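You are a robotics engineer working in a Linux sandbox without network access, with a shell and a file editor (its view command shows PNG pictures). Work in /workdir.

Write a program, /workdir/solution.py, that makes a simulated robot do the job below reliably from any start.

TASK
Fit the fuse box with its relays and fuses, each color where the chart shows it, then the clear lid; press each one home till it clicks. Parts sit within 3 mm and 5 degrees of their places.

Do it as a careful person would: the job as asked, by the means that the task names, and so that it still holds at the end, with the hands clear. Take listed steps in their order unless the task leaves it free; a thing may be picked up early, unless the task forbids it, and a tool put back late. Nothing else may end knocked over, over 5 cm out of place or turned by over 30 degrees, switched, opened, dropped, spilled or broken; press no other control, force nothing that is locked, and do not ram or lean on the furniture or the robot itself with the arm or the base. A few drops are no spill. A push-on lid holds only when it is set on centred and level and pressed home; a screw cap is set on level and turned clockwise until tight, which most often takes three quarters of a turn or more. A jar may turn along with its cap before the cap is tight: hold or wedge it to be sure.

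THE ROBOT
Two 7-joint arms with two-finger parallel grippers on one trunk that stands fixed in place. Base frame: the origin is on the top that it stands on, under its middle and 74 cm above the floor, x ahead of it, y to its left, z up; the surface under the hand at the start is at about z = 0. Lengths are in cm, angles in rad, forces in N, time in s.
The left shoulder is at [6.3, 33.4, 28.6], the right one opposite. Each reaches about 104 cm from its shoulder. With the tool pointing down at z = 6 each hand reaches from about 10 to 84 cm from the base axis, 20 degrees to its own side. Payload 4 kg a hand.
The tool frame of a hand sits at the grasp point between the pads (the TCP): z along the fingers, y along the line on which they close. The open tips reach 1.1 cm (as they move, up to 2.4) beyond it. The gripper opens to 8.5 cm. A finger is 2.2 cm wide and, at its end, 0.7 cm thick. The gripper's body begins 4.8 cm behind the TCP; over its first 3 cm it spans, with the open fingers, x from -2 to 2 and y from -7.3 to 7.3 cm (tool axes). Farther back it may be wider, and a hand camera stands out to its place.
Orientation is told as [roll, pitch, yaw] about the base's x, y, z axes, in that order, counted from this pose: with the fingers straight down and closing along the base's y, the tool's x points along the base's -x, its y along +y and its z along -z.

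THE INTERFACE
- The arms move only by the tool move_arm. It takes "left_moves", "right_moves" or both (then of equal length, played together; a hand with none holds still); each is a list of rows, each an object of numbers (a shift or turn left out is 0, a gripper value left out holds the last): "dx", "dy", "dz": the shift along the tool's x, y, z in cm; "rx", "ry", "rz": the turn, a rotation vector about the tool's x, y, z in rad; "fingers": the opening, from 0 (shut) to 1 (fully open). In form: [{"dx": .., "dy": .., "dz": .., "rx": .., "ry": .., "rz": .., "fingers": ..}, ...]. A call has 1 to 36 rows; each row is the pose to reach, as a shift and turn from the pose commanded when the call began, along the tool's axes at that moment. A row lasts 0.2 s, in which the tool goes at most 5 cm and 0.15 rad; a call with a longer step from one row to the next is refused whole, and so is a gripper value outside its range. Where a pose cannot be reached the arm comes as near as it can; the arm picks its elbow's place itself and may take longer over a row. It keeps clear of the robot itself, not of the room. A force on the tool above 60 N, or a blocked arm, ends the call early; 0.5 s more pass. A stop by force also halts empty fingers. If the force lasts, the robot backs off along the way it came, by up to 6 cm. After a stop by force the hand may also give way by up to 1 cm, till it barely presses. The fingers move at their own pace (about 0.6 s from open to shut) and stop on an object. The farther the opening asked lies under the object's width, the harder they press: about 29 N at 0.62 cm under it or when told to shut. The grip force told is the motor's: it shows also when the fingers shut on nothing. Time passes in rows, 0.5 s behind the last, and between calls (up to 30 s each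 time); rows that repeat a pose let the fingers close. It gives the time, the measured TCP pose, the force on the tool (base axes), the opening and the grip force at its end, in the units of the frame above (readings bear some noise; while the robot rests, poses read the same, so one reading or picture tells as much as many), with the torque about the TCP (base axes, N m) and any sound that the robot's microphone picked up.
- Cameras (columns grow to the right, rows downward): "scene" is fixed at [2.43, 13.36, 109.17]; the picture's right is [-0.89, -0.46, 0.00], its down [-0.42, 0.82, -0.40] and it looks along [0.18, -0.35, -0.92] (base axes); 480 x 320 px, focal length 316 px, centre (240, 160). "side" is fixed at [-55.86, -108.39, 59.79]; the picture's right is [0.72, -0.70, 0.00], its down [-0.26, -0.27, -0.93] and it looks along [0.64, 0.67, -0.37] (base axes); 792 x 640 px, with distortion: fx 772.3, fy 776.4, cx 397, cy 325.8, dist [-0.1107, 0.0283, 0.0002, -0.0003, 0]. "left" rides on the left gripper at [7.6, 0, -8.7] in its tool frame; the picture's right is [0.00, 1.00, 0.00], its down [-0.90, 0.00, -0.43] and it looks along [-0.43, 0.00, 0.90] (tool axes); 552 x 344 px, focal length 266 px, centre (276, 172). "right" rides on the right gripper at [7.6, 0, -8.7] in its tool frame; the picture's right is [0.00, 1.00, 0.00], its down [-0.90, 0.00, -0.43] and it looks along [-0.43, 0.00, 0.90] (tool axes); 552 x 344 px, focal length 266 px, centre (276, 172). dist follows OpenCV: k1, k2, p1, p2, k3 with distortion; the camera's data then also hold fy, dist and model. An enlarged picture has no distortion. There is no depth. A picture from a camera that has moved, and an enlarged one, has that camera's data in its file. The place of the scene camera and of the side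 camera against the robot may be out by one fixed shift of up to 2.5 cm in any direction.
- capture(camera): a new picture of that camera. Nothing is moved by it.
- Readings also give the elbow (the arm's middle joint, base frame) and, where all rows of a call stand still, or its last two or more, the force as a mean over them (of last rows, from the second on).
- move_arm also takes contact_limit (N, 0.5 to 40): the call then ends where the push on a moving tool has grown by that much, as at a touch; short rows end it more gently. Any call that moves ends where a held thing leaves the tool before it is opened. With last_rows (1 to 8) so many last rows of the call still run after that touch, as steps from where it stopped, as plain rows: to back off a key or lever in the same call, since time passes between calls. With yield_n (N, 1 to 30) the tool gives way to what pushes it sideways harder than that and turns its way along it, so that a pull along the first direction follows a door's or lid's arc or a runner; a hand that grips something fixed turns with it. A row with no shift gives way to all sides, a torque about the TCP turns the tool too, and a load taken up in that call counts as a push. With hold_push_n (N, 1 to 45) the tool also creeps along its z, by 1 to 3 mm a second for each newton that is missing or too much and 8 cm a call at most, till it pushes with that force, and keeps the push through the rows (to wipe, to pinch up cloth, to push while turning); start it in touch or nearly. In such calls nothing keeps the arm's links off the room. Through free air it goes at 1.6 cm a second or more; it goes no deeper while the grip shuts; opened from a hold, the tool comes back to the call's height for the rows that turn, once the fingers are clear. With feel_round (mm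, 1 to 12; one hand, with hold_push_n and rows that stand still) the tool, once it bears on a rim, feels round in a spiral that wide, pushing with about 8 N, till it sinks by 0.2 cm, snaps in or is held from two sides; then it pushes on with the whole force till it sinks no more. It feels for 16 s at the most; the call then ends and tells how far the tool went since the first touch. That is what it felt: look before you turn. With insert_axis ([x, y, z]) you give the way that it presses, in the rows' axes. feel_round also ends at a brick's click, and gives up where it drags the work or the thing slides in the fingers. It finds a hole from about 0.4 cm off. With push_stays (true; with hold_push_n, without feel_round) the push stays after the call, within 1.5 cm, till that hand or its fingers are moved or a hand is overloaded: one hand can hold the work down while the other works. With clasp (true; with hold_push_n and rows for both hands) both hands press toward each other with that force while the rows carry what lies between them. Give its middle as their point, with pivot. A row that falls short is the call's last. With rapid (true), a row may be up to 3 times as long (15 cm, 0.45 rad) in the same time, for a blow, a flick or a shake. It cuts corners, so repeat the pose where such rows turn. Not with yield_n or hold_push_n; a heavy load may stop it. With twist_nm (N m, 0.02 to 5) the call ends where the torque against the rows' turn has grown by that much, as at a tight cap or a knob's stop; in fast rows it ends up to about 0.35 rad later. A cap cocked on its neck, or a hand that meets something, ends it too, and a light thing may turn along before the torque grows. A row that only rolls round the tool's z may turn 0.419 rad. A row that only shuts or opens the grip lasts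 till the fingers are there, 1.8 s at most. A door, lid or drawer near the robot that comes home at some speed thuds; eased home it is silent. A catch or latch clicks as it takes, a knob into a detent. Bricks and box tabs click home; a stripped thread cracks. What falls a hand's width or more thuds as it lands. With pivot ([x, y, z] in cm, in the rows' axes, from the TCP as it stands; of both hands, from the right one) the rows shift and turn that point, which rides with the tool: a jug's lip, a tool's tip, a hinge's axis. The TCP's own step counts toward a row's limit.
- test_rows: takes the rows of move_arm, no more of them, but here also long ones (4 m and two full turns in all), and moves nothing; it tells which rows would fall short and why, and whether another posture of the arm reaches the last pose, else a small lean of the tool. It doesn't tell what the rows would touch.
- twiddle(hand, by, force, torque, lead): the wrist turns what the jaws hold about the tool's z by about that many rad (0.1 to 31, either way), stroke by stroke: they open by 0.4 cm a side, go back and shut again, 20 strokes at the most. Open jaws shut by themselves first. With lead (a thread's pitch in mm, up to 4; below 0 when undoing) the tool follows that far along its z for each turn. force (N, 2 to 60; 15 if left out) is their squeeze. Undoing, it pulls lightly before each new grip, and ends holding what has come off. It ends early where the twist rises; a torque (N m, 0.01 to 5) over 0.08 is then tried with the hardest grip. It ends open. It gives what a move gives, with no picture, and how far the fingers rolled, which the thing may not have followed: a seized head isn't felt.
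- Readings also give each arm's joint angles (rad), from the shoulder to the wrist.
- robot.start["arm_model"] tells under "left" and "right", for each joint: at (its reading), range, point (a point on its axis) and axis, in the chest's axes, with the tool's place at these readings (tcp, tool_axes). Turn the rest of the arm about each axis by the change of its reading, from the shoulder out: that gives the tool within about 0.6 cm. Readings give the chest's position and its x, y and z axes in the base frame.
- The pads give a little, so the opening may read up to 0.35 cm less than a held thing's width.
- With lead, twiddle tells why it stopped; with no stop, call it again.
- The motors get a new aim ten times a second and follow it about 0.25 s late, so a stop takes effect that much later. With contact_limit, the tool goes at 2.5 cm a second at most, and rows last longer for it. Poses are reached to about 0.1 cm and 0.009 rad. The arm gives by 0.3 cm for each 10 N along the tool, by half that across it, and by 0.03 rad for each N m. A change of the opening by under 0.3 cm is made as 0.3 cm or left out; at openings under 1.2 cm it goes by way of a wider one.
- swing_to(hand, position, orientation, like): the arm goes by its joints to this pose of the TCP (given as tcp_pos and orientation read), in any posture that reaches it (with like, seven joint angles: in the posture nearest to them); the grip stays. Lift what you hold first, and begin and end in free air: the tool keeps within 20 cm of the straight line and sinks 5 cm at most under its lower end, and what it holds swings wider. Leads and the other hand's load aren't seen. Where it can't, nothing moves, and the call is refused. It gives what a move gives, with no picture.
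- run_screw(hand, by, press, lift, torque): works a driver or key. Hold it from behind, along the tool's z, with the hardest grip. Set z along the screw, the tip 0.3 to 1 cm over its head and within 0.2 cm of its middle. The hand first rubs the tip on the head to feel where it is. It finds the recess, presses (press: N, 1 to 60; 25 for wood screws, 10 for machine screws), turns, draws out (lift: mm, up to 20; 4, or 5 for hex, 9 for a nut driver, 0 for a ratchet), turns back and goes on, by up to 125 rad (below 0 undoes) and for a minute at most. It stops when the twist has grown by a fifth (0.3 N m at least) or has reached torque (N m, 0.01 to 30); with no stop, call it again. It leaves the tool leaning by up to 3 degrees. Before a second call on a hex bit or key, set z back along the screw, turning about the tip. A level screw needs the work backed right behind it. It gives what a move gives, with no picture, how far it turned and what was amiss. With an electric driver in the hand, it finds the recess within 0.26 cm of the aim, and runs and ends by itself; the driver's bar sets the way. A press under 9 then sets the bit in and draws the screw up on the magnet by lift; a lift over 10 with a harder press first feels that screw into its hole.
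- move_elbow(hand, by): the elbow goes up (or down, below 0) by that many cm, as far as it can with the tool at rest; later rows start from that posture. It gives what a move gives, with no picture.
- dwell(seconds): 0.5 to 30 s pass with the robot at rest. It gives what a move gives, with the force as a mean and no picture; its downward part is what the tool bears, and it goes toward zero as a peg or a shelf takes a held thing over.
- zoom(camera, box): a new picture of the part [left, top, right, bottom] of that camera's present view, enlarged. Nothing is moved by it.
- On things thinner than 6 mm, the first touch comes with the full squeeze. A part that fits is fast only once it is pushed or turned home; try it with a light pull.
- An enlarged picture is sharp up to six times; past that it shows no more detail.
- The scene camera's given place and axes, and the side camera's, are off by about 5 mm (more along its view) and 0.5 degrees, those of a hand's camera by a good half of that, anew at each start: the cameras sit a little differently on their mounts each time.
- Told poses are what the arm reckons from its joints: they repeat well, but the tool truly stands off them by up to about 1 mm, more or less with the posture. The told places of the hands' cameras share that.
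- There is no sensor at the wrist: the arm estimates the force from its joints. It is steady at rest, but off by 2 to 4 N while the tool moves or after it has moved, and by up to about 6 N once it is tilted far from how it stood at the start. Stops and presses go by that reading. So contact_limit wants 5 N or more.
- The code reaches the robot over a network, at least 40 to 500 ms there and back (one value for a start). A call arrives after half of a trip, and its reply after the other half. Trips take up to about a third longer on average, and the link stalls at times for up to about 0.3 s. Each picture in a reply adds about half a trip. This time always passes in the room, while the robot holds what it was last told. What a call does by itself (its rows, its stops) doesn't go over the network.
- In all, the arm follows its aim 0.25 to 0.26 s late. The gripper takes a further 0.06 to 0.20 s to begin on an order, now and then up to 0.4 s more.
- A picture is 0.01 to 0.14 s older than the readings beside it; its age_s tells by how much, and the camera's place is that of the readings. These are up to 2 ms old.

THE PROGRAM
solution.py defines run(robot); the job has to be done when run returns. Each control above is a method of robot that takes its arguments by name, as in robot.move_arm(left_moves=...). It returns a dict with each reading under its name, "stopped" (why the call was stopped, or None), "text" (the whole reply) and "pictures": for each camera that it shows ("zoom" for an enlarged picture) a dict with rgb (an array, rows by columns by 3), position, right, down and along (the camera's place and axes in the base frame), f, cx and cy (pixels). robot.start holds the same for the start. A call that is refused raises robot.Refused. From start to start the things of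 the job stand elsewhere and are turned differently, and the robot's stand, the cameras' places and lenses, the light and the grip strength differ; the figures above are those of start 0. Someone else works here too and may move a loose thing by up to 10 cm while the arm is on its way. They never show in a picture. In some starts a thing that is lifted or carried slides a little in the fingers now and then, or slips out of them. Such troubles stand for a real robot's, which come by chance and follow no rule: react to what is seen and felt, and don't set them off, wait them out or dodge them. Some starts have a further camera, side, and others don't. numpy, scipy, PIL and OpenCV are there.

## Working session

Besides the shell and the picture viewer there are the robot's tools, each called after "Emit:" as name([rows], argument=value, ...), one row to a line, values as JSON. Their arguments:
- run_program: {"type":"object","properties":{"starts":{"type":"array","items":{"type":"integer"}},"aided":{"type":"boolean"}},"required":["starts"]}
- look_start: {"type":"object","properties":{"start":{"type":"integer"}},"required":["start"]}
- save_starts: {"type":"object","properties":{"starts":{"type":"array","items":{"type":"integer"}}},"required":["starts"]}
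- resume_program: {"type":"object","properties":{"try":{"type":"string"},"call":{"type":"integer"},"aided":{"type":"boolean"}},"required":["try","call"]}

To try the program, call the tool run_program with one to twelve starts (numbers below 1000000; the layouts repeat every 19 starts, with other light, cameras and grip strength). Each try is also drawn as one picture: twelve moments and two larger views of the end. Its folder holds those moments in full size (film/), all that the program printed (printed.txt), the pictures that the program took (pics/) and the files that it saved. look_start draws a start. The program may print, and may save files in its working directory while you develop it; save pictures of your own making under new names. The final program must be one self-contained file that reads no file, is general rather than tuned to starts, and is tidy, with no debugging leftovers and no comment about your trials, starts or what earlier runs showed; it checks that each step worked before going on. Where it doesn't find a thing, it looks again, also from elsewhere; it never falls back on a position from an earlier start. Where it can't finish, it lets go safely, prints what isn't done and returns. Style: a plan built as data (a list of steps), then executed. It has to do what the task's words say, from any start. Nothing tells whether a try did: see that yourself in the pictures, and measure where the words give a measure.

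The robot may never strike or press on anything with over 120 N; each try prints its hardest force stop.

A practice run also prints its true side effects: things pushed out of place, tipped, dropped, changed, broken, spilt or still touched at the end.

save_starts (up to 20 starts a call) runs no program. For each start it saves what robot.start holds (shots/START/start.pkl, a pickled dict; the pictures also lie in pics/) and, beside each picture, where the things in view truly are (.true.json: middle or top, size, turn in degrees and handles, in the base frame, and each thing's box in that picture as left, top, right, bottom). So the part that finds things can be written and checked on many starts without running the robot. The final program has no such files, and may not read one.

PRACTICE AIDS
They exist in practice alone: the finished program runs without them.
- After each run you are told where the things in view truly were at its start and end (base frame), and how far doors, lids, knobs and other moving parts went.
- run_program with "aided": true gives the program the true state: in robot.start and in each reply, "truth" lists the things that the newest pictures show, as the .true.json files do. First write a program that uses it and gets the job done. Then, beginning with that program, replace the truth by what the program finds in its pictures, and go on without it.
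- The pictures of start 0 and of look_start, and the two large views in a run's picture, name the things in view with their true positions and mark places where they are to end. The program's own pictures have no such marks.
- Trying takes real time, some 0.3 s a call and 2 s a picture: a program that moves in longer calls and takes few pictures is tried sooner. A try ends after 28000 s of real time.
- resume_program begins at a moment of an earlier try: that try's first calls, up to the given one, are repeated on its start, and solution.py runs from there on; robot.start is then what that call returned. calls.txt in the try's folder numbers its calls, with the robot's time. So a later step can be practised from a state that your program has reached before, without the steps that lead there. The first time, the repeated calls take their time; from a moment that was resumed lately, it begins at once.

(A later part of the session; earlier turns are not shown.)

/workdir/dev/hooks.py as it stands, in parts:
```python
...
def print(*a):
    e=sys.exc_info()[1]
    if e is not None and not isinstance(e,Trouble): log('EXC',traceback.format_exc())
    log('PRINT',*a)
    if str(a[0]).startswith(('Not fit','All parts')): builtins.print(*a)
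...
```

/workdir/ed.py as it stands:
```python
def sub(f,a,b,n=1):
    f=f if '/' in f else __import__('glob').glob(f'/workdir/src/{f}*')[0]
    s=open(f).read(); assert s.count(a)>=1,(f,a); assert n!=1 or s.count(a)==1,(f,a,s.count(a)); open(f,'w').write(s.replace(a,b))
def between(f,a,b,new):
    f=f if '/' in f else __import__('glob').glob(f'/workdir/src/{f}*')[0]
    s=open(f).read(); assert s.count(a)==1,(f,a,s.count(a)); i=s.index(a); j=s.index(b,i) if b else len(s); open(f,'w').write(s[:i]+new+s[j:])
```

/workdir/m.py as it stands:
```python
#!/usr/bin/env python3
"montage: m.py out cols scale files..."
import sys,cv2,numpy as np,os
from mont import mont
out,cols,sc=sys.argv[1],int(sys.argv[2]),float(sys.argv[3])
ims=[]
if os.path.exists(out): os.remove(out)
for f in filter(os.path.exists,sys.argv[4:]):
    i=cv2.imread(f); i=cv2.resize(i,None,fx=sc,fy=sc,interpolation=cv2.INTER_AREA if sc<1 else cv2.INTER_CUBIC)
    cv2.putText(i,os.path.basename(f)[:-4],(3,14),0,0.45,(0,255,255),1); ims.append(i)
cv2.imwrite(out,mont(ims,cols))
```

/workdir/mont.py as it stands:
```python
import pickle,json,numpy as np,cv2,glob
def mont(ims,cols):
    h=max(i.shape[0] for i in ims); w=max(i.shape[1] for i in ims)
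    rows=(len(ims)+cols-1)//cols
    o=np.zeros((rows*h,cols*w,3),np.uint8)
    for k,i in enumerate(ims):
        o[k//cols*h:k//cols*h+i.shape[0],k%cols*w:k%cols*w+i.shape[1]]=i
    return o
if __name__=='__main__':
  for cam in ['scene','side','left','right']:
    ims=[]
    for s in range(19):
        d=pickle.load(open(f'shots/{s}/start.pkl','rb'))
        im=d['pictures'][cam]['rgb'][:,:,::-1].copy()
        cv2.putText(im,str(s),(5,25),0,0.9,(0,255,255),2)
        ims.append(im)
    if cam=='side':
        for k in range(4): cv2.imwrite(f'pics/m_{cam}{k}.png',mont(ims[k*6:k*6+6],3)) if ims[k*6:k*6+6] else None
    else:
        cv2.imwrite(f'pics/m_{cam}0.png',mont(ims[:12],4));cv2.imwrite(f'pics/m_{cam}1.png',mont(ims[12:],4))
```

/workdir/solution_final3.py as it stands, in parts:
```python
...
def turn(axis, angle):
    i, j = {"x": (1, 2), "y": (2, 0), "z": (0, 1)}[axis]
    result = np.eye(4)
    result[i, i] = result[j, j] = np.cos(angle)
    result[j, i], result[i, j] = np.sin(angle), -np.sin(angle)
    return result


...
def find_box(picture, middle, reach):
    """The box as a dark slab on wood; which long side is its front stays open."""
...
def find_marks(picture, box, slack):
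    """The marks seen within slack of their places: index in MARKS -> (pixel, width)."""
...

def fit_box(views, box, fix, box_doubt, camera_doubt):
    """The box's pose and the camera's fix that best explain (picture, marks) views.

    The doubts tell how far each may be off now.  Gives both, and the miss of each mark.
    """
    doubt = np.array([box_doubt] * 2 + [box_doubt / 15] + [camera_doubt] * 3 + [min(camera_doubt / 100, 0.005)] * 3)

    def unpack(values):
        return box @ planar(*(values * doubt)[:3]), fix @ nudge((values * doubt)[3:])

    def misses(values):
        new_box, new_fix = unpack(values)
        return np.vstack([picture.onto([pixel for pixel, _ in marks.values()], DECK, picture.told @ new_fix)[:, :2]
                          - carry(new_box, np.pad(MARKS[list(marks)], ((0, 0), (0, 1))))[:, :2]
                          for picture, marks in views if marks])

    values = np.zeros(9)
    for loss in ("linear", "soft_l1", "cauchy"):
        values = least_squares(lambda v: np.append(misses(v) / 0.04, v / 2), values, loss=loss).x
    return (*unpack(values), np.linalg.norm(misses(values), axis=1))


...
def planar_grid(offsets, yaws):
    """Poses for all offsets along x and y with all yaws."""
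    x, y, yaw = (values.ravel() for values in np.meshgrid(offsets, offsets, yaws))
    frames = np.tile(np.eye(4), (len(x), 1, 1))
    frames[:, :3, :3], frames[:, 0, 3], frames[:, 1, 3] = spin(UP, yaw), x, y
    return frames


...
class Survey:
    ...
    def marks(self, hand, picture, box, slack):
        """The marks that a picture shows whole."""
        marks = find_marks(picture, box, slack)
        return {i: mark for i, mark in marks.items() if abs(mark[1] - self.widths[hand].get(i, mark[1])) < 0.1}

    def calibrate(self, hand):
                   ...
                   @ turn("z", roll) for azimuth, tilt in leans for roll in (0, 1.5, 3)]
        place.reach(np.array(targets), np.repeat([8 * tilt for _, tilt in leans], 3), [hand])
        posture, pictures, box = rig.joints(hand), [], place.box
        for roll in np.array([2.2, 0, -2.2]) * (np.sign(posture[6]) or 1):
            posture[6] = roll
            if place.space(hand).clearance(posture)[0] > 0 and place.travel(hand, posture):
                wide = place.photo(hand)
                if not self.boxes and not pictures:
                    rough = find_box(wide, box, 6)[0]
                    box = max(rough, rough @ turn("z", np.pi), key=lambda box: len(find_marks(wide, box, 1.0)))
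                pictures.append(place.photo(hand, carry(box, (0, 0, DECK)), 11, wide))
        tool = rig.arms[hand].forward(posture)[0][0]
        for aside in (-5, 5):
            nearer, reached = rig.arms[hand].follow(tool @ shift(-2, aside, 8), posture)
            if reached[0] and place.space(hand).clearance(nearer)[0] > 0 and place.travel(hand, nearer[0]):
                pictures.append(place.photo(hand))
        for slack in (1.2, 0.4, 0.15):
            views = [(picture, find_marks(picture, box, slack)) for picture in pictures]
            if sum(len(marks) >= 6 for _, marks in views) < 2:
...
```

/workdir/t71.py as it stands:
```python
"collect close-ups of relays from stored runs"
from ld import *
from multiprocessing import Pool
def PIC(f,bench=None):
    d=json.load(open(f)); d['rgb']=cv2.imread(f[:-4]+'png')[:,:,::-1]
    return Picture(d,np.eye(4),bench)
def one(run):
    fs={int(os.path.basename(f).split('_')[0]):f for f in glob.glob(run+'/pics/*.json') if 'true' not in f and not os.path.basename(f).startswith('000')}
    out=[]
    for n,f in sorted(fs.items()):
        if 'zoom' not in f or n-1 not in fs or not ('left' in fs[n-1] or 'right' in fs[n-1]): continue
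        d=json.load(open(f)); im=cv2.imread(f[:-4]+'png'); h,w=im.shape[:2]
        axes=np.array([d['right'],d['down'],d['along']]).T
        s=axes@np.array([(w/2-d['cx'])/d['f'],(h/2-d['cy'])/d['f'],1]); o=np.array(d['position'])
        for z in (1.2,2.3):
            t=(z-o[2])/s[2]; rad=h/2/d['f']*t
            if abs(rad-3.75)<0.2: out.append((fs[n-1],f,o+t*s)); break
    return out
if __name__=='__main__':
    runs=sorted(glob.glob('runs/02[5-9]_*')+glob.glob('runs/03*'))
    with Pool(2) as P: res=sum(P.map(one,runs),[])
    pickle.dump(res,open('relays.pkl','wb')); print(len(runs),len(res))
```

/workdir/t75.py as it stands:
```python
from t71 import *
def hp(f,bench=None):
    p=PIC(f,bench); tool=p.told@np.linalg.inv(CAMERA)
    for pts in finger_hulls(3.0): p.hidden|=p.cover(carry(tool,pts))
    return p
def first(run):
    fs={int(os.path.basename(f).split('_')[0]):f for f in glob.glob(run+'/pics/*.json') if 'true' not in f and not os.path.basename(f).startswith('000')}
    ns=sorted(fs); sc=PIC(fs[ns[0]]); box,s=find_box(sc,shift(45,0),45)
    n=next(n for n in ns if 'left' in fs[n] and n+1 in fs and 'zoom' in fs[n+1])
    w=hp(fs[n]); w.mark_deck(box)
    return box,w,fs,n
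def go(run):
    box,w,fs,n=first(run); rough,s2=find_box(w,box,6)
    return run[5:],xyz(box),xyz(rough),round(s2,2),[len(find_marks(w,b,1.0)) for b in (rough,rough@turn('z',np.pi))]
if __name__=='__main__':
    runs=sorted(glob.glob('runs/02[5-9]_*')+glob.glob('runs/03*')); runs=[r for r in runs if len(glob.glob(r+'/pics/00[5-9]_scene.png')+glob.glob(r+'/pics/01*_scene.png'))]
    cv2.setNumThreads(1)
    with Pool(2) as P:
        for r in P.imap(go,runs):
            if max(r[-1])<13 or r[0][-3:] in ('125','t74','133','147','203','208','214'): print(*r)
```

```bash
cd /workdir && python3 - <<'E'
from ed import *
sub('f_','''                    rough = find_box(wide, box, 6)[0]
                    box = max(rough, rough @ turn("z", np.pi), key=lambda box: len(find_marks(wide, box, 1.0)))
''','''                    box = orient_box(wide, find_box(wide, box, 6)[0])
''')
sub('c_see','''def fit_box(views''','''def orient_box(picture, rough):
    """Of the poses near a rough one, either way round, the one that explains the most marks."""
    nearby = planar_grid((0, -0.9, 0.9), np.add.outer((0, np.pi), (0, -0.06, 0.06)).ravel())
    return max(rough @ nearby, key=lambda box: len(find_marks(picture, box, 0.7)))


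def fit_box(views''')
E
./mk && python3 lint.py; diff solution.py solution_final3.py; python3 - <<'E'
import sys; sys.path.insert(0,'/workdir')
from t75 import *
for r in ('025_start72','025_start74','028_start111','028_start119','033_start140','034_start143','034_start147','032_start214','032_start216','033_start130'):
    box,w,fs,n=first('runs/'+r); rough,_=find_box(w,box,6); t=time.time(); b=orient_box(w,rough)
    print(r,xyz(b),len(find_marks(w,b,0.7)),round(time.time()-t,1))
E
```

```text
unused run
unused __str__
409d408
<         self.glint = (self.clipped & self.plain) | (self.light > max(np.percentile(self.light, 80), 0) + 0.25)
414d412
<         self.glint &= ~self.deck | (self.clipped & self.plain)
596,601d593
< def orient_box(picture, rough):
<     """Of the poses near a rough one, either way round, the one that explains the most marks."""
<     nearby = planar_grid((0, -0.9, 0.9), np.add.outer((0, np.pi), (0, -0.06, 0.06)).ravel())
<     return max(rough @ nearby, key=lambda box: len(find_marks(picture, box, 0.7)))
< 
< 
818c810
<     """How well a relay's pins explain the brass and the glints round it, from 0 to 1."""
---
>     """How well a relay's pins explain the brass round it, from 0 to 1."""
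822c814
<     brass = (picture.hued(*BRASS) | (picture.glint & ~body)) & near
---
>     brass = (picture.hued(*BRASS) | (picture.clipped & picture.plain & ~body)) & near
1465c1457,1458
<                     box = orient_box(wide, find_box(wide, box, 6)[0])
---
>                     rough = find_box(wide, box, 6)[0]
>                     box = max(rough, rough @ turn("z", np.pi), key=lambda box: len(find_marks(wide, box, 1.0)))
025_start72 [ 29.1  16.8 -90.5] 17 7.7
025_start74 [ 28.5   1.8 -89.2] 18 7.9
028_start111 [ 24.4  -8.1 -89.2] 18 7.7
028_start119 [  52.7    6.  -178. ] 16 7.7
033_start140 [ 24.5  -8.4 -89.1] 18 8.1
034_start143 [  52.4    5.8 -178.8] 17 8.0
034_start147 [  52.     6.9 -179.7] 18 7.5
032_start214 [  51.9    5.6 -179.6] 17 8.3
032_start216 [ 24.5  -8.2 -90.3] 18 8.5
033_start130 [ 24.1  -7.6 -89.7] 18 9.8
```

Emit:
run_program(starts=[149,150,151,152,153,154,155,156,157,158], aided=false)

```text
start 149: the program ran to its end; ended at 2344 s after 961 calls; force stops 0; side effects: none; picture: runs/035_start149/film.png
truly, at the start (base frame, cm): green fuse middle [12.3, -8.4, 0.7], turned 60.0 degrees; pink fuse middle [0.8, -26.5, 0.7], turned 30.0 degrees; red fuse middle [25.7, -52.8, 0.7], turned 123.0 degrees; blue fuse middle [15.6, -31.0, 0.7], turned -5.0 degrees; yellow fuse middle [13.0, -36.6, 0.7], turned -34.0 degrees; blue fuse middle [23.9, -34.9, 0.7], turned -145.0 degrees; pink fuse middle [32.7, -25.1, 0.7], turned 82.0 degrees; yellow fuse middle [36.5, -11.5, 0.7], turned 37.0 degrees; red fuse middle [26.7, -47.4, 0.7], turned -178.0 degrees; green fuse middle [13.5, -21.7, 0.7], turned 12.0 degrees; gray relay middle [18.5, 17.1, 1.2], turned -164.0 degrees; orange relay middle [20.1, 39.5, 1.2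], turned -1.0 degrees; white relay middle [3.9, 15.7, 1.2], turned 3.0 degrees; gray relay middle [12.0, -15.7, 1.2], turned -86.0 degrees; clear lid middle [40.4, 24.2, 2.9], turned 149.0 degrees; fuse chart middle [58.5, -12.3, 13.3], turned -104.0 degrees
truly, at the end (base frame, cm): green fuse middle [23.8, -0.8, 4.2], turned -90.0 degrees; pink fuse middle [19.4, -4.4, 4.2], turned -90.0 degrees; red fuse middle [23.8, -8.0, 4.2], turned -90.0 degrees; blue fuse middle [23.8, -11.6, 4.2], turned -90.0 degrees; yellow fuse middle [19.4, -8.0, 4.2], turned -90.0 degrees; blue fuse middle [19.4, -0.8, 4.2], turned -90.0 degrees; pink fuse middle [23.8, -4.4, 4.2], turned -90.0 degrees; yellow fuse middle [23.8, -15.2, 4.2], turned -90.0 degrees; red fuse middle [19.4, -11.6, 4.2], turned -89.0 degrees; green fuse middle [19.4, -15.2, 4.2], turned -89.0 degrees; gray relay middle [28.5, -15.2, 4.8], turned -90.0 degrees; orange relay middle [28.5, -5.6, 4.8], turned -90.0 degrees; white relay middle [28.5, -10.4, 4.8], turned -90.0 degrees; gray relay middle [28.5, -0.8, 4.8], turned -90.0 degrees; clear lid middle [24.0, -8.0, 6.2], turned 90.0 degrees
fit socket 2: the orange relay did not go into its socket
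fit socket 4: the right hand did not get there: stopped (right hand): the held thing left the tool; the commanded pose is now the measured one
fit socket 7: the left hand did not get there: stopped (left hand): the held thing left the tool; the commanded pose is now the measured one
fit socket 9: the left hand did not get there: stopped in row 8 (left hand): the held thing left the tool; the commanded pose is now the measured one
fit socket 9: the left hand did not get there: stopped (left hand): the held thing left the tool; the commanded pose is now the measured one
fit socket 11: the pink fuse is not as it was
All parts and the lid have clicked home.

start 150: the program ran to its end; ended at 1891 s after 779 calls; force stops 0; side effects: none; picture: runs/035_start150/film.png
truly, at the start (base frame, cm): green fuse middle [45.1, -39.6, 0.7], turned 176.0 degrees; pink fuse middle [35.3, -16.3, 0.7], turned -137.0 degrees; red fuse middle [22.3, 17.3, 0.7], turned -29.0 degrees; blue fuse middle [36.9, -25.2, 0.7], turned -16.0 degrees; yellow fuse middle [37.4, -11.1, 0.7], turned -162.0 degrees; blue fuse middle [30.5, -25.7, 0.7], turned 125.0 degrees; pink fuse middle [15.9, -33.8, 0.7], turned 143.0 degrees; yellow fuse middle [22.3, -27.9, 0.7], turned -120.0 degrees; red fuse middle [44.5, -3.3, 0.7], turned -21.0 degrees; green fuse middle [11.7, -5.5, 0.7], turned 149.0 degrees; gray relay middle [8.6, 23.8, 1.2], turned -129.0 degrees; orange relay middle [19.0, -6.1, 1.2], turned 7.0 degrees; white relay middle [32.8, 49.1, 1.2], turned 134.0 degrees; gray relay middle [39.4, -1.7, 1.2], turned -50.0 degrees; clear lid middle [45.0, 27.2, 2.9], turned -122.0 degrees; fuse chart middle [62.4, -11.1, 13.3], turned -74.0 degrees
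truly, at the end (base frame, cm): green fuse middle [24.4, -5.2, 4.2], turned -89.0 degrees; pink fuse middle [28.8, 5.6, 4.2], turned -89.0 degrees; red fuse middle [24.4, -1.6, 4.2], turned -90.0 degrees; blue fuse middle [24.4, 9.2, 4.2], turned -90.0 degrees; yellow fuse middle [28.8, -5.2, 4.2], turned -90.0 degrees; blue fuse middle [28.8, -1.6, 4.2], turned -90.0 degrees; pink fuse middle [24.4, 5.6, 4.2], turned -91.0 degrees; yellow fuse middle [24.4, 2.0, 4.2], turned -90.0 degrees; red fuse middle [28.8, 2.0, 4.2], turned -90.0 degrees; green fuse middle [28.8, 9.2, 4.2], turned -89.0 degrees; gray relay middle [33.5, -5.2, 4.8], turned -90.0 degrees; orange relay middle [33.5, 4.4, 4.8], turned -90.0 degrees; white relay middle [33.5, -0.4, 4.8], turned -90.0 degrees; gray relay middle [33.5, 9.3, 4.9], turned -90.0 degrees; clear lid middle [29.0, 2.0, 6.2], turned -90.0 degrees
fit socket 12: the yellow fuse is not where it was
All parts and the lid have clicked home.

start 151: the program ran to its end; ended at 2475 s after 1124 calls; force stops 0; side effects: none; picture: runs/035_start151/film.png
truly, at the start (base frame, cm): green fuse middle [31.7, -25.6, 0.7], turned -28.0 degrees; pink fuse middle [27.4, -10.3, 0.7], turned 4.0 degrees; red fuse middle [17.2, 20.9, 0.7], turned -33.0 degrees; blue fuse middle [24.5, -33.5, 0.7], turned -100.0 degrees; yellow fuse middle [38.7, 3.9, 0.7], turned -53.0 degrees; blue fuse middle [21.8, -9.1, 0.7], turned 138.0 degrees; pink fuse middle [45.0, -2.4, 0.7], turned -96.0 degrees; yellow fuse middle [46.3, 2.9, 0.7], turned -18.0 degrees; red fuse middle [40.6, 9.2, 0.7], turned 16.0 degrees; green fuse middle [21.0, -26.2, 0.7], turned 22.0 degrees; gray relay middle [20.3, 49.1, 1.2],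 turned 92.0 degrees; orange relay middle [16.6, 42.9, 1.2], turned 85.0 degrees; white relay middle [20.2, 28.5, 1.2], turned -157.0 degrees; gray relay middle [27.4, 52.9, 1.2], turned -117.0 degrees; clear lid middle [36.7, 31.6, 2.9], turned -106.0 degrees; fuse chart middle [60.2, 3.3, 13.3], turned -92.0 degrees
truly, at the end (base frame, cm): green fuse middle [28.8, 14.2, 4.2], turned -90.0 degrees; pink fuse middle [28.8, 10.6, 4.2], turned -90.0 degrees; red fuse middle [24.4, 3.4, 4.2], turned -90.0 degrees; blue fuse middle [24.4, 14.2, 4.2], turned -90.0 degrees; yellow fuse middle [24.4, 7.0, 4.2], turned -90.0 degrees; blue fuse middle [28.8, 3.4, 4.2], turned -90.0 degrees; pink fuse middle [24.4, 10.6, 4.2], turned -89.0 degrees; yellow fuse middle [28.8, -0.2, 4.2], turned -90.0 degrees; red fuse middle [28.8, 7.0, 4.2], turned -90.0 degrees; green fuse middle [24.4, -0.2, 4.2], turned -89.0 degrees; gray relay middle [33.5, 14.2, 4.8], turned -90.0 degrees; orange relay middle [33.5, 9.4, 4.8], turned -90.0 degrees; white relay middle [33.5, 4.6, 4.8], turned -90.0 degrees; gray relay middle [33.5, -0.2, 4.8], turned -90.0 degrees; clear lid middle [29.0, 7.0, 6.2], turned -90.0 degrees
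fit socket 4: the left hand did not get there: stopped (left hand): the held thing left the tool; the commanded pose is now the measured one
fit socket 5: the right hand did not get there: stopped in row 8 (right hand): the held thing left the tool; the commanded pose is now the measured one
fit socket 8: the fingers did not close on the blue fuse
fit socket 8: the blue fuse is not where it was
fit socket 9: the left hand met something on its way down
fit socket 9: the left hand met something on its way down
fit socket 9: the left hand met something on its way down
fit socket 9: the left hand did not get there: stopped (left hand): the held thing left the tool; the commanded pose is now the measured one
fit socket 9: the right hand did not get there: stopped (right hand): the held thing left the tool; the commanded pose is now the measured one
fit socket 14: the left hand did not get there: stopped (left hand): the held thing left the tool; the commanded pose is now the measured one
fit socket 14: the right hand did not get there: stopped (right hand): the held thing left the tool; the commanded pose is now the measured one
fit the lid: the lid is not where it was
All parts and the lid have clicked home.

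start 152: the program ran to its end; ended at 2123 s after 807 calls; force stops 0; side effects: none; picture: runs/035_start152/film.png
truly, at the start (base frame, cm): green fuse middle [32.4, -30.2, 0.7], turned 127.0 degrees; pink fuse middle [36.0, -22.3, 0.7], turned 175.0 degrees; red fuse middle [19.4, -8.3, 0.7], turned 96.0 degrees; blue fuse middle [16.8, -57.3, 0.7], turned -128.0 degrees; yellow fuse middle [14.9, -0.5, 0.7], turned 38.0 degrees; blue fuse middle [44.5, -45.3, 0.7], turned 147.0 degrees; pink fuse middle [19.2, -27.4, 0.7], turned -5.0 degrees; yellow fuse middle [34.5, -42.2, 0.7], turned -2.0 degrees; red fuse middle [39.7, -11.1, 0.7], turned -45.0 degrees; green fuse middle [45.0, -17.7, 0.7], turned -94.0 degrees; gray relay middle [15.7, 4.9, 1.2], turned -90.0 degrees; orange relay middle [11.6, -14.3, 1.2], turned -142.0 degrees; white relay middle [18.9, 13.4, 1.2], turned 20.0 degrees; gray relay middle [41.9, 2.4, 1.2], turned -59.0 degrees; clear lid middle [35.7, 22.1, 2.9], turned -107.0 degrees; fuse chart middle [60.1, -13.0, 13.3], turned -94.0 degrees
truly, at the end (base frame, cm): green fuse middle [24.4, -15.2, 4.2], turned -90.0 degrees; pink fuse middle [28.8, -4.4, 4.2], turned -90.0 degrees; red fuse middle [24.4, -11.6, 4.2], turned -90.0 degrees; blue fuse middle [24.4, -0.8, 4.2], turned -90.0 degrees; yellow fuse middle [28.8, -15.2, 4.2], turned -90.0 degrees; blue fuse middle [28.8, -11.6, 4.2], turned -90.0 degrees; pink fuse middle [24.4, -4.4, 4.2], turned -90.0 degrees; yellow fuse middle [24.4, -8.0, 4.2], turned -89.0 degrees; red fuse middle [28.8, -8.0, 4.2], turned -90.0 degrees; green fuse middle [28.8, -0.8, 4.2], turned -90.0 degrees; gray relay middle [33.5, -15.2, 4.8], turned -90.0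 degrees; orange relay middle [33.5, -5.6, 4.8], turned -90.0 degrees; white relay middle [33.5, -10.4, 4.8], turned -90.0 degrees; gray relay middle [33.5, -0.8, 4.8], turned -90.0 degrees; clear lid middle [29.0, -8.0, 6.2], turned -90.0 degrees
All parts and the lid have clicked home.

start 153: the program ran to its end; ended at 2481 s after 1060 calls; force stops 0; side effects: none; picture: runs/035_start153/film.png
truly, at the start (base frame, cm): green fuse middle [24.0, -48.6, 0.7], turned -20.0 degrees; pink fuse middle [2.3, -21.5, 0.7], turned -64.0 degrees; red fuse middle [28.9, -27.5, 0.7], turned 75.0 degrees; blue fuse middle [40.5, -47.6, 0.7], turned 118.0 degrees; yellow fuse middle [14.7, -20.4, 0.7], turned -116.0 degrees; blue fuse middle [32.8, -34.9, 0.7], turned 170.0 degrees; pink fuse middle [19.6, -36.4, 0.7], turned 43.0 degrees; yellow fuse middle [34.7, -10.7, 0.7], turned 177.0 degrees; red fuse middle [20.9, -41.7, 0.7], turned -61.0 degrees; green fuse middle [31.0, -54.9, 0.7], turned 69.0 degrees; gray relay middle [2.3, 17.6, 1.2], turned 20.0 degrees; orange relay middle [12.1, -15.2, 1.2], turned -30.0 degrees; white relay middle [17.0, 21.9, 1.2], turned 124.0 degrees; gray relay middle [7.1, 8.0, 1.2], turned -105.0 degrees; clear lid middle [39.6, 17.2, 2.9], turned -95.0 degrees; fuse chart middle [48.2, -17.8, 13.3], turned -93.0 degrees
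truly, at the end (base frame, cm): green fuse middle [23.8, -0.8, 4.2], turned -90.0 degrees; pink fuse middle [23.8, -4.4, 4.2], turned -91.0 degrees; red fuse middle [23.8, -8.0, 4.2], turned -90.0 degrees; blue fuse middle [19.4, -0.8, 4.2], turned -90.0 degrees; yellow fuse middle [19.4, -8.0, 4.2], turned -90.0 degrees; blue fuse middle [23.8, -11.6, 4.2], turned -91.0 degrees; pink fuse middle [19.4, -4.4, 4.2], turned -90.0 degrees; yellow fuse middle [23.8, -15.2, 4.2], turned -90.0 degrees; red fuse middle [19.4, -11.6, 4.2], turned -90.0 degrees; green fuse middle [19.4, -15.2, 4.2], turned -89.0 degrees; gray relay middle [28.5, -15.2, 4.8], turned -90.0 degrees; orange relay middle [28.5, -5.6, 4.8], turned -90.0 degrees; white relay middle [28.5, -10.4, 4.8], turned -90.0 degrees; gray relay middle [28.5, -0.8, 4.8], turned -90.0 degrees; clear lid middle [24.0, -8.0, 6.2], turned 90.0 degrees
fit socket 3: the white relay is not as it was
fit socket 3: the white relay is not as it was
fit socket 4: the gray relay is not to be made out
fit socket 5: the right hand did not get there: stopped in row 5 (right hand): the held thing left the tool; the commanded pose is now the measured one
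fit socket 5: the right hand did not get there: stopped (right hand): the held thing left the tool; the commanded pose is now the measured one
fit socket 8: the right hand did not get there: stopped in row 1 (right hand): the held thing left the tool; the commanded pose is now the measured one
fit socket 11: the right hand did not get there: stopped (right hand): the held thing left the tool; the commanded pose is now the measured one
All parts and the lid have clicked home.

start 154: the program ran to its end; ended at 1938 s after 858 calls; force stops 0; side effects: none; picture: runs/035_start154/film.png
truly, at the start (base frame, cm): green fuse middle [28.4, -20.7, 0.7], turned -114.0 degrees; pink fuse middle [31.7, -2.0, 0.7], turned 110.0 degrees; red fuse middle [1.8, -23.5, 0.7], turned -37.0 degrees; blue fuse middle [21.6, -20.9, 0.7], turned -23.0 degrees; yellow fuse middle [29.8, 27.9, 0.7], turned 55.0 degrees; blue fuse middle [13.3, 0.2, 0.7], turned 152.0 degrees; pink fuse middle [33.1, 11.7, 0.7], turned -83.0 degrees; yellow fuse middle [26.2, -7.1, 0.7], turned 169.0 degrees; red fuse middle [9.3, 5.3, 0.7], turned 157.0 degrees; green fuse middle [5.0, -7.5, 0.7], turned -30.0 degrees; gray relay middle [23.4, 36.1, 1.2], turned -16.0 degrees; orange relay middle [6.7, 50.1, 1.2], turned 42.0 degrees; white relay middle [32.3, 35.5, 1.2], turned -101.0 degrees; gray relay middle [7.0, 11.2, 1.2], turned 166.0 degrees; clear lid middle [40.4, 53.1, 2.9], turned 57.0 degrees; fuse chart middle [51.1, 11.0, 13.3], turned -84.0 degrees
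truly, at the end (base frame, cm): green fuse middle [14.4, 9.8, 4.2], turned -90.0 degrees; pink fuse middle [14.4, 20.6, 4.2], turned -90.0 degrees; red fuse middle [18.8, 17.0, 4.2], turned -90.0 degrees; blue fuse middle [14.4, 24.2, 4.2], turned -90.0 degrees; yellow fuse middle [18.8, 9.8, 4.2], turned -90.0 degrees; blue fuse middle [18.8, 13.4, 4.2], turned -90.0 degrees; pink fuse middle [18.8, 20.6, 4.2], turned -90.0 degrees; yellow fuse middle [14.4, 17.0, 4.2], turned -90.0 degrees; red fuse middle [14.4, 13.4, 4.2], turned -90.0 degrees; green fuse middle [18.8, 24.2, 4.2], turned -90.0 degrees; gray relay middle [23.5, 9.8, 4.8], turned -90.0 degrees; orange relay middle [23.5, 19.4, 4.8], turned -90.0 degrees; white relay middle [23.5, 14.6, 4.8], turned -90.0 degrees; gray relay middle [23.5, 24.2, 4.8], turned -90.0 degrees; clear lid middle [19.0, 17.0, 6.2], turned 90.0 degrees
fit socket 8: the right hand did not get there: stopped in row 13 (right hand): the held thing left the tool; the commanded pose is now the measured one
All parts and the lid have clicked home.

start 155: the program ran to its end; ended at 1888 s after 923 calls; force stops 0; side effects: none; picture: runs/035_start155/film.png
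truly, at the start (base frame, cm): green fuse middle [29.0, 22.5, 0.7], turned -57.0 degrees; pink fuse middle [33.6, 8.5, 0.7], turned 22.0 degrees; red fuse middle [10.2, 5.5, 0.7], turned 149.0 degrees; blue fuse middle [12.0, 22.5, 0.7], turned -121.0 degrees; yellow fuse middle [43.4, -4.4, 0.7], turned 114.0 degrees; blue fuse middle [67.9, 12.7, 0.7], turned 153.0 degrees; pink fuse middle [11.6, -2.7, 0.7], turned -152.0 degrees; yellow fuse middle [29.2, 10.6, 0.7], turned 37.0 degrees; red fuse middle [38.4, 24.2, 0.7], turned -114.0 degrees; green fuse middle [17.8, -2.1, 0.7], turned 113.0 degrees; gray relay middle [66.9, -0.9, 1.2], turned 62.0 degrees; orange relay middle [74.7, 15.6, 1.2], turned -85.0 degrees; white relay middle [72.8, 28.6, 1.2], turned -161.0 degrees; gray relay middle [53.8, -3.7, 1.2], turned 79.0 degrees; clear lid middle [82.4, -14.2, 2.9], turned -101.0 degrees; fuse chart middle [46.8, -21.1, 13.3], turned 180.0 degrees
truly, at the end (base frame, cm): pink fuse middle [55.6, 6.2, 4.2], turned 180.0 degrees; red fuse middle [48.4, 10.6, 4.2], turned 180.0 degrees; blue fuse middle [59.2, 10.6, 4.2], turned -180.0 degrees; yellow fuse middle [44.8, 6.2, 4.2], turned 180.0 degrees; blue fuse middle [48.4, 6.2, 4.2], turned 180.0 degrees; pink fuse middle [55.6, 10.6, 4.2], turned 180.0 degrees; yellow fuse middle [52.0, 10.6, 4.2], turned 180.0 degrees; red fuse middle [52.0, 6.2, 4.2], turned -180.0 degrees; green fuse middle [44.8, 10.6, 4.2], turned -180.0 degrees; gray relay middle [59.2, 1.5, 4.8], turned -180.0 degrees; orange relay middle [54.4, 1.5, 4.8], turned -180.0 degrees; white relay middle [49.6, 1.6, 4.9], turned -180.0 degrees; gray relay middle [44.8, 1.5, 4.8], turned -180.0 degrees; clear lid middle [52.0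, 6.0, 6.2], turned 0.0 degrees
fit socket 1: the fingers met something above the gray relay
fit socket 1: the fingers did not close on the gray relay
fit socket 2: the left hand did not get there: stopped in row 6 (left hand): the held thing left the tool; the commanded pose is now the measured one
fit socket 5: the right hand did not get there: stopped (right hand): the held thing left the tool; the commanded pose is now the measured one
fit socket 7: the right hand did not get there: stopped in row 5 (right hand): the held thing left the tool; the commanded pose is now the measured one
fit socket 14: the right hand did not get there: stopped (right hand): the held thing left the tool; the commanded pose is now the measured one
All parts and the lid have clicked home.

start 156: the program ran to its end; ended at 3724 s after 1697 calls; force stops 0; side effects: none; picture: runs/035_start156/film.png
truly, at the start (base frame, cm): green fuse middle [16.0, 16.9, 0.7], turned 54.0 degrees; pink fuse middle [26.0, -3.8, 0.7], turned 96.0 degrees; red fuse middle [14.3, 6.8, 0.7], turned -2.0 degrees; blue fuse middle [39.4, -16.1, 0.7], turned -16.0 degrees; yellow fuse middle [23.3, 12.5, 0.7], turned -110.0 degrees; blue fuse middle [39.1, 4.8, 0.7], turned -50.0 degrees; pink fuse middle [40.3, 10.2, 0.7], turned 110.0 degrees; yellow fuse middle [18.5, 10.6, 0.7], turned 92.0 degrees; red fuse middle [34.0, -6.3, 0.7], turned 48.0 degrees; green fuse middle [28.6, -21.5, 0.7], turned 86.0 degrees; gray relay middle [22.7, 49.5, 1.2], turned 125.0 degrees; orange relay middle [12.4, 64.5, 1.2], turned 141.0 degrees; white relay middle [16.8, 27.0, 1.2], turned 34.0 degrees; gray relay middle [25.8, 61.6, 1.2], turned -53.0 degrees; clear lid middle [50.3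, 61.1, 2.9], turned -124.0 degrees; fuse chart middle [58.7, 22.6, 13.3], turned -88.0 degrees
truly, at the end (base frame, cm): green fuse middle [28.8, 34.2, 4.2], turned -90.0 degrees; pink fuse middle [24.4, 30.6, 4.2], turned -90.0 degrees; red fuse middle [28.8, 27.0, 4.2], turned -90.0 degrees; blue fuse middle [24.4, 34.2, 4.2], turned -90.0 degrees; yellow fuse middle [28.8, 19.8, 4.2], turned -90.0 degrees; blue fuse middle [28.8, 23.4, 4.2], turned -90.0 degrees; pink fuse middle [28.8, 30.6, 4.2], turned -90.0 degrees; yellow fuse middle [24.4, 27.0, 4.2], turned -90.0 degrees; red fuse middle [24.4, 23.4, 4.2], turned -90.0 degrees; green fuse middle [24.4, 19.8, 4.2], turned -90.0 degrees; gray relay middle [33.5, 34.2, 4.8], turned -90.0 degrees; orange relay middle [33.5, 29.4, 4.8], turned -90.0 degrees; white relay middle [33.5, 24.6, 4.8], turned -90.0 degrees; gray relay middle [33.5, 19.8, 4.8], turned -90.0 degrees; clear lid middle [29.0, 27.0, 6.2], turned 90.0 degrees; cork gasket middle [24.0, -68.0, 1.8], turned -90.0 degrees
fit socket 4: the white relay is not as it was
fit socket 4: the white relay is not where it was
fit socket 4: the gray relay is not where it was
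fit socket 4: the gray relay is not to be made out
fit socket 4: the white relay is not where it was
fit socket 4: the gray relay is not where it was
fit socket 4: the gray relay is not where it was
fit socket 4: the gray relay is not where it was
fit socket 8: the right hand did not get there: stopped (right hand): the held thing left the tool; the commanded pose is now the measured one
fit socket 9: the right hand did not get there: stopped in row 5 (right hand): the held thing left the tool; the commanded pose is now the measured one
fit socket 9: the right hand did not get there: stopped in row 8 (right hand): the held thing left the tool; the commanded pose is now the measured one
fit socket 9: the left hand did not get there: stopped in row 13 (left hand): the held thing left the tool; the commanded pose is now the measured one
fit socket 9: the right hand did not get there: stopped (right hand): the held thing left the tool; the commanded pose is now the measured one
fit socket 11: the left hand did not get there: stopped in row 5 (left hand): the held thing left the tool; the commanded pose is now the measured one
fit socket 13: the fingers did not close on the red fuse
fit socket 13: the right hand did not get there: stopped (right hand): the held thing left the tool; the commanded pose is now the measured one
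fit socket 14: the right hand did not get there: stopped in row 8 (right hand): the held thing left the tool; the commanded pose is now the measured one
fit what is left: the white relay is not where it was
All parts and the lid have clicked home.

start 157: the program ran to its end; ended at 1793 s after 779 calls; force stops 0; side effects: none; picture: runs/035_start157/film.png
truly, at the start (base frame, cm): green fuse middle [14.0, 6.9, 0.7], turned -70.0 degrees; pink fuse middle [38.8, 12.8, 0.7], turned -61.0 degrees; red fuse middle [33.7, 12.7, 0.7], turned 171.0 degrees; blue fuse middle [15.0, -7.9, 0.7], turned 144.0 degrees; yellow fuse middle [15.7, 0.2, 0.7], turned 100.0 degrees; blue fuse middle [34.9, 1.6, 0.7], turned 25.0 degrees; pink fuse middle [52.2, 15.7, 0.7], turned -97.0 degrees; yellow fuse middle [34.4, -11.7, 0.7], turned 86.0 degrees; red fuse middle [62.1, 17.8, 0.7], turned 84.0 degrees; green fuse middle [26.3, 3.7, 0.7], turned -38.0 degrees; gray relay middle [61.2, 32.4, 1.2], turned -101.0 degrees; orange relay middle [88.1, 12.5, 1.2], turned 178.0 degrees; white relay middle [90.1, -5.6, 1.2], turned 122.0 degrees; gray relay middle [89.5, 19.9, 1.2], turned 31.0 degrees; clear lid middle [76.3, 2.2, 2.9], turned -93.0 degrees; fuse chart middle [46.2, -28.6, 13.3], turned 168.0 degrees
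truly, at the end (base frame, cm): green fuse middle [44.8, 10.6, 4.2], turned -180.0 degrees; pink fuse middle [55.6, 10.6, 4.2], turned 180.0 degrees; red fuse middle [48.4, 10.6, 4.2], turned 180.0 degrees; blue fuse middle [59.2, 10.6, 4.2], turned 180.0 degrees; yellow fuse middle [52.0, 10.6, 4.2], turned -180.0 degrees; blue fuse middle [48.4, 6.2, 4.2], turned 180.0 degrees; pink fuse middle [55.6, 6.2, 4.2], turned 180.0 degrees; yellow fuse middle [44.8, 6.2, 4.2], turned 180.0 degrees; red fuse middle [52.0, 6.2, 4.2], turned -180.0 degrees; green fuse middle [59.2, 6.2, 4.2], turned 180.0 degrees; gray relay middle [59.2, 1.5, 4.8], turned -180.0 degrees; orange relay middle [54.4, 1.5, 4.8], turned -180.0 degrees; white relay middle [49.6, 1.5, 4.8], turned 180.0 degrees; gray relay middle [44.8, 1.5, 4.8], turned -180.0 degrees; clear lid middle [52.0, 6.0, 6.2], turned 180.0 degrees
fit socket 1: the fingers did not close on the gray relay
fit socket 1: the gray relay is not where it was
fit socket 10: the blue fuse is not where it was
All parts and the lid have clicked home.

start 158: the program ran to its end; ended at 1895 s after 789 calls; force stops 0; side effects: none; picture: runs/035_start158/film.png
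truly, at the start (base frame, cm): green fuse middle [15.7, -11.3, 0.7], turned 131.0 degrees; pink fuse middle [26.0, -14.7, 0.7], turned -15.0 degrees; red fuse middle [4.3, -9.5, 0.7], turned -83.0 degrees; blue fuse middle [22.1, -26.9, 0.7], turned -170.0 degrees; yellow fuse middle [25.0, -19.5, 0.7], turned 65.0 degrees; blue fuse middle [7.2, 12.0, 0.7], turned -69.0 degrees; pink fuse middle [31.3, -33.9, 0.7], turned -166.0 degrees; yellow fuse middle [-1.5, -11.1, 0.7], turned -118.0 degrees; red fuse middle [36.2, 0.1, 0.7], turned -179.0 degrees; green fuse middle [33.1, -17.6, 0.7], turned -148.0 degrees; gray relay middle [32.1, 16.6, 1.2], turned 60.0 degrees; orange relay middle [13.9, 11.5, 1.2], turned 98.0 degrees; white relay middle [6.5, 20.0, 1.2], turned -15.0 degrees; gray relay middle [13.7, 2.7, 1.2], turned -16.0 degrees; clear lid middle [43.0, 33.5, 2.9], turned 144.0 degrees; fuse chart middle [54.5, -9.0, 13.3], turned -76.0 degrees
truly, at the end (base frame, cm): green fuse middle [23.8, 9.2, 4.2], turned -89.0 degrees; pink fuse middle [23.8, 5.6, 4.2], turned -90.0 degrees; red fuse middle [19.4, -1.6, 4.2], turned -90.0 degrees; blue fuse middle [19.4, 9.2, 4.2], turned -90.0 degrees; yellow fuse middle [23.8, -5.2, 4.2], turned -89.0 degrees; blue fuse middle [23.8, -1.6, 4.2], turned -89.0 degrees; pink fuse middle [19.4, 5.6, 4.2], turned -90.0 degrees; yellow fuse middle [19.4, 2.0, 4.2], turned -90.0 degrees; red fuse middle [23.8, 2.0, 4.2], turned -90.0 degrees; green fuse middle [19.4, -5.2, 4.2], turned -90.0 degrees; gray relay middle [28.5, -5.2, 4.8], turned -90.0 degrees; orange relay middle [28.5, 4.4, 4.8], turned -90.0 degrees; white relay middle [28.5, -0.4, 4.8], turned -90.0 degrees; gray relay middle [28.5, 9.2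, 4.8], turned -90.0 degrees; clear lid middle [24.0, 2.0, 6.2], turned 90.0 degrees
fit socket 13: the red fuse is not as it was
All parts and the lid have clicked home.
```

```bash
cd /workdir; cp solution.py solution_final4.py; rm -rf src_final4; cp -r src src_final4; P=runs/035_start155/pics; ls $P/*.png | xargs -n1 basename | sort -n | tail -16 | tr '\n' ' '; python3 m.py /tmp/a.png 3 0.8 $(ls $P/*.png | xargs -n1 basename | sort -n | tail -12 | sed "s#^#$P/#")
```

```text
933_zoom.png 935_left.png 936_zoom.png 938_left.png 939_zoom.png 941_left.png 942_zoom.png 945_left.png 946_zoom.png 952_right.png 953_zoom.png 960_right.png 967_right.png 968_zoom.png 974_right.png 975_zoom.png 
```

View /tmp/a.png

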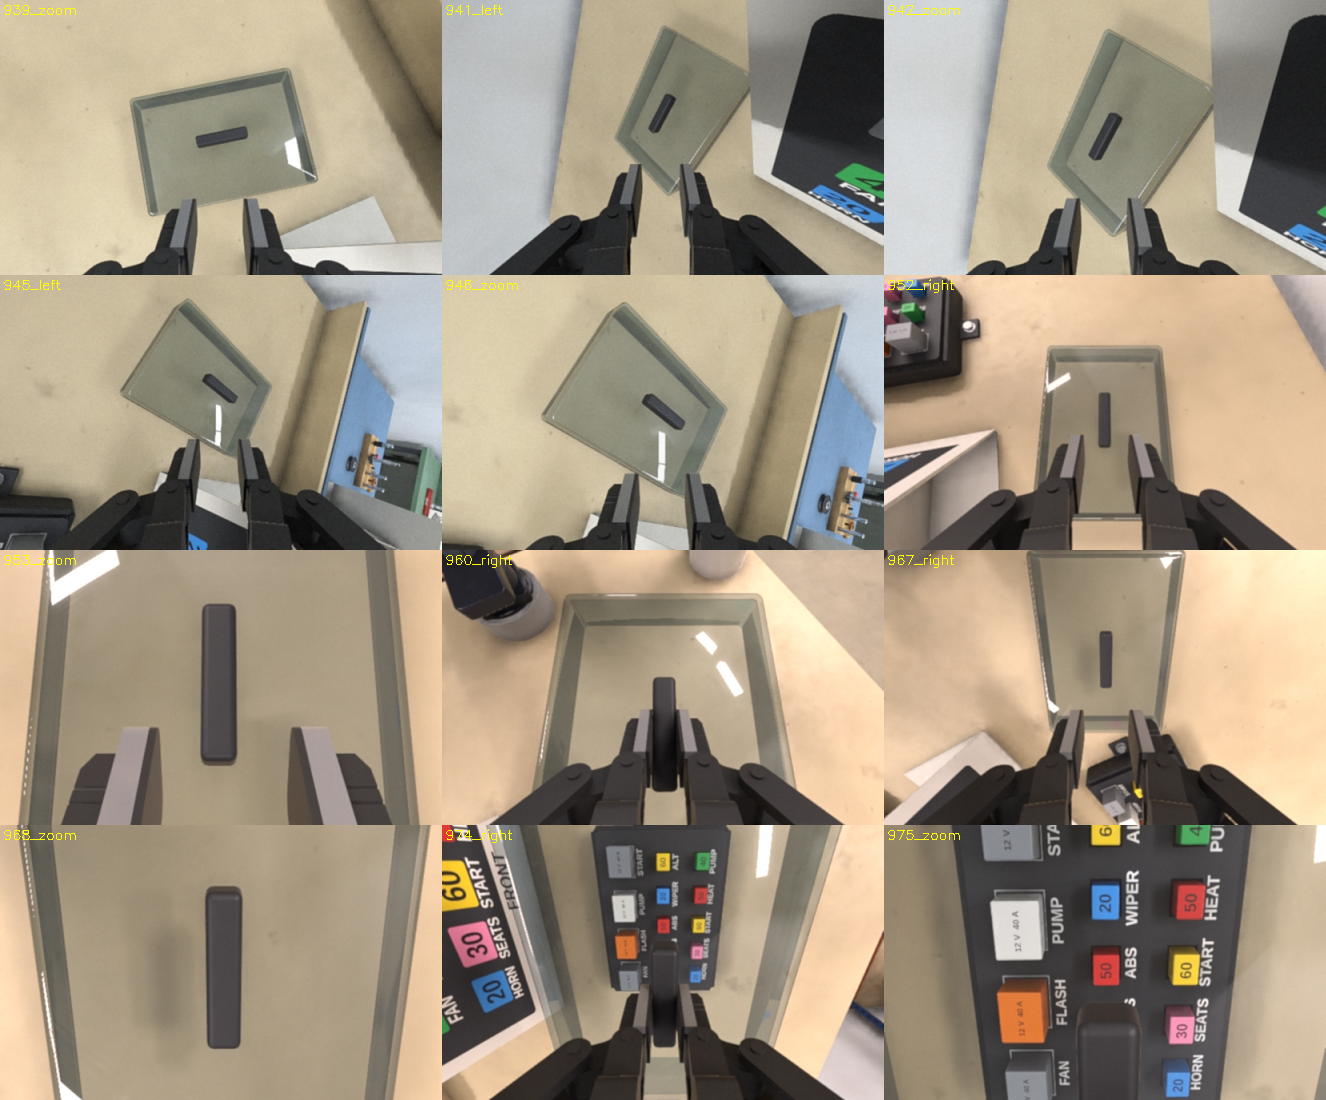

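View /workdir/runs/035_start155/film.png

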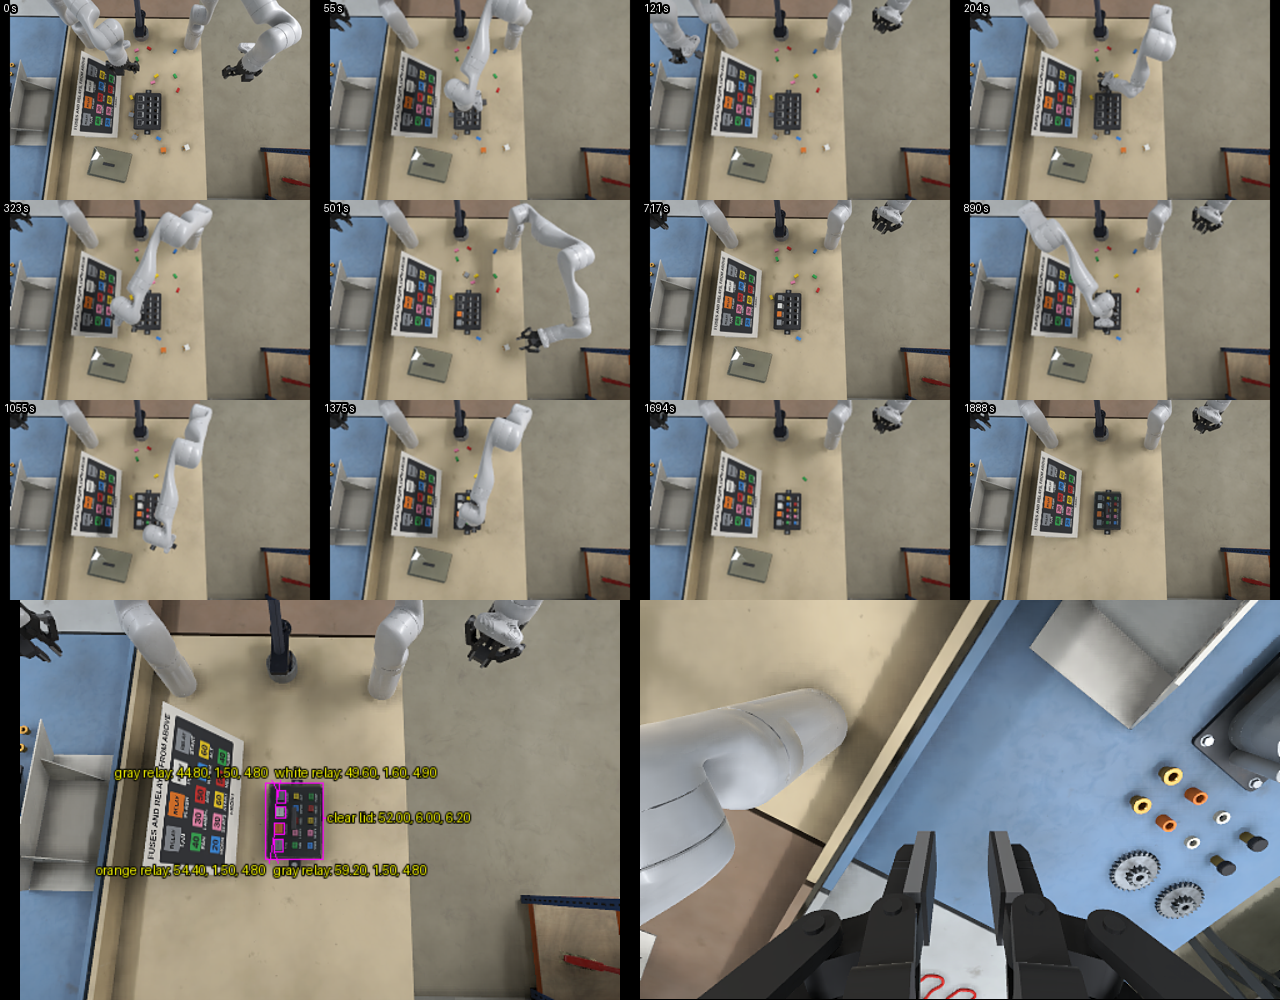

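```bash
cd /workdir && P=runs/035_start155/pics; python3 m.py /tmp/a.png 2 1.0 $(ls $P/*.png | xargs -n1 basename | sort -n | tail -20 | head -4 | sed "s#^#$P/#"); P=runs/035_start156/pics; ls $P/*.png | xargs -n1 basename | sort -n | grep -v zoom | sed 's/.png//' | head -230 | tr '\n' ' '
```

```text
000_left 000_right 000_scene 000_side 008_scene 013_left 018_left 022_left 025_left 033_right 037_right 041_right 044_right 047_right 050_right 052_right 056_scene 058_scene 077_left 080_left 082_left 084_left 087_left 089_left 091_left 094_left 098_left 108_left 116_left 124_left 135_left 140_left 149_left 157_left 166_left 174_left 182_left 192_left 195_left 199_left 204_right 210_right 218_right 226_right 235_right 242_right 250_right 260_right 267_left 276_left 284_left 291_left 299_left 303_scene 321_left 323_left 325_left 327_left 329_left 331_left 334_left 336_left 338_left 340_left 343_scene 360_scene 378_left 380_left 382_left 384_left 386_scene 404_left 406_left 408_left 410_left 412_left 414_left 417_left 420_left 424_left 427_scene 444_scene 462_left 464_left 466_left 468_left 470_left 472_left 474_left 477_scene 495_left 497_left 499_left 501_left 503_left 505_left 507_left 509_left 513_right 515_right 517_right 519_right 521_right 523_right 526_right 529_right 531_right 533_right 536_right 539_right 541_right 543_right 545_right 547_right 550_right 552_right 554_right 556_right 558_right 561_right 563_right 565_right 569_left 571_scene 588_scene 606_left 608_left 610_left 612_left 614_left 616_left 618_left 620_left 623_right 625_right 627_right 630_right 632_right 634_right 637_right 640_right 642_right 644_right 646_right 649_right 651_right 653_right 656_right 658_right 661_right 663_right 665_right 667_right 669_right 671_right 673_right 675_right 679_left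 682_scene 700_left 702_left 704_left 706_left 708_left 710_left 712_left 714_left 717_right 719_right 721_right 723_right 725_right 728_right 731_right 734_right 736_right 738_right 740_right 744_right 746_right 748_right 750_right 752_right 755_right 757_right 760_right 762_right 764_right 766_right 768_right 770_right 774_left 779_left 783_left 790_left 798_left 806_left 813_left 821_left 829_left 833_left 840_left 849_left 858_left 867_right 874_right 884_right 888_right 895_right 902_right 910_right 917_right 925_right 934_right 941_left 950_left 960_right 969_scene 987_right 991_right 998_right 1007_right 1011_right 1019_scene 1037_right 1041_right 1048_right 1055_right 1064_right 1071_right 
```

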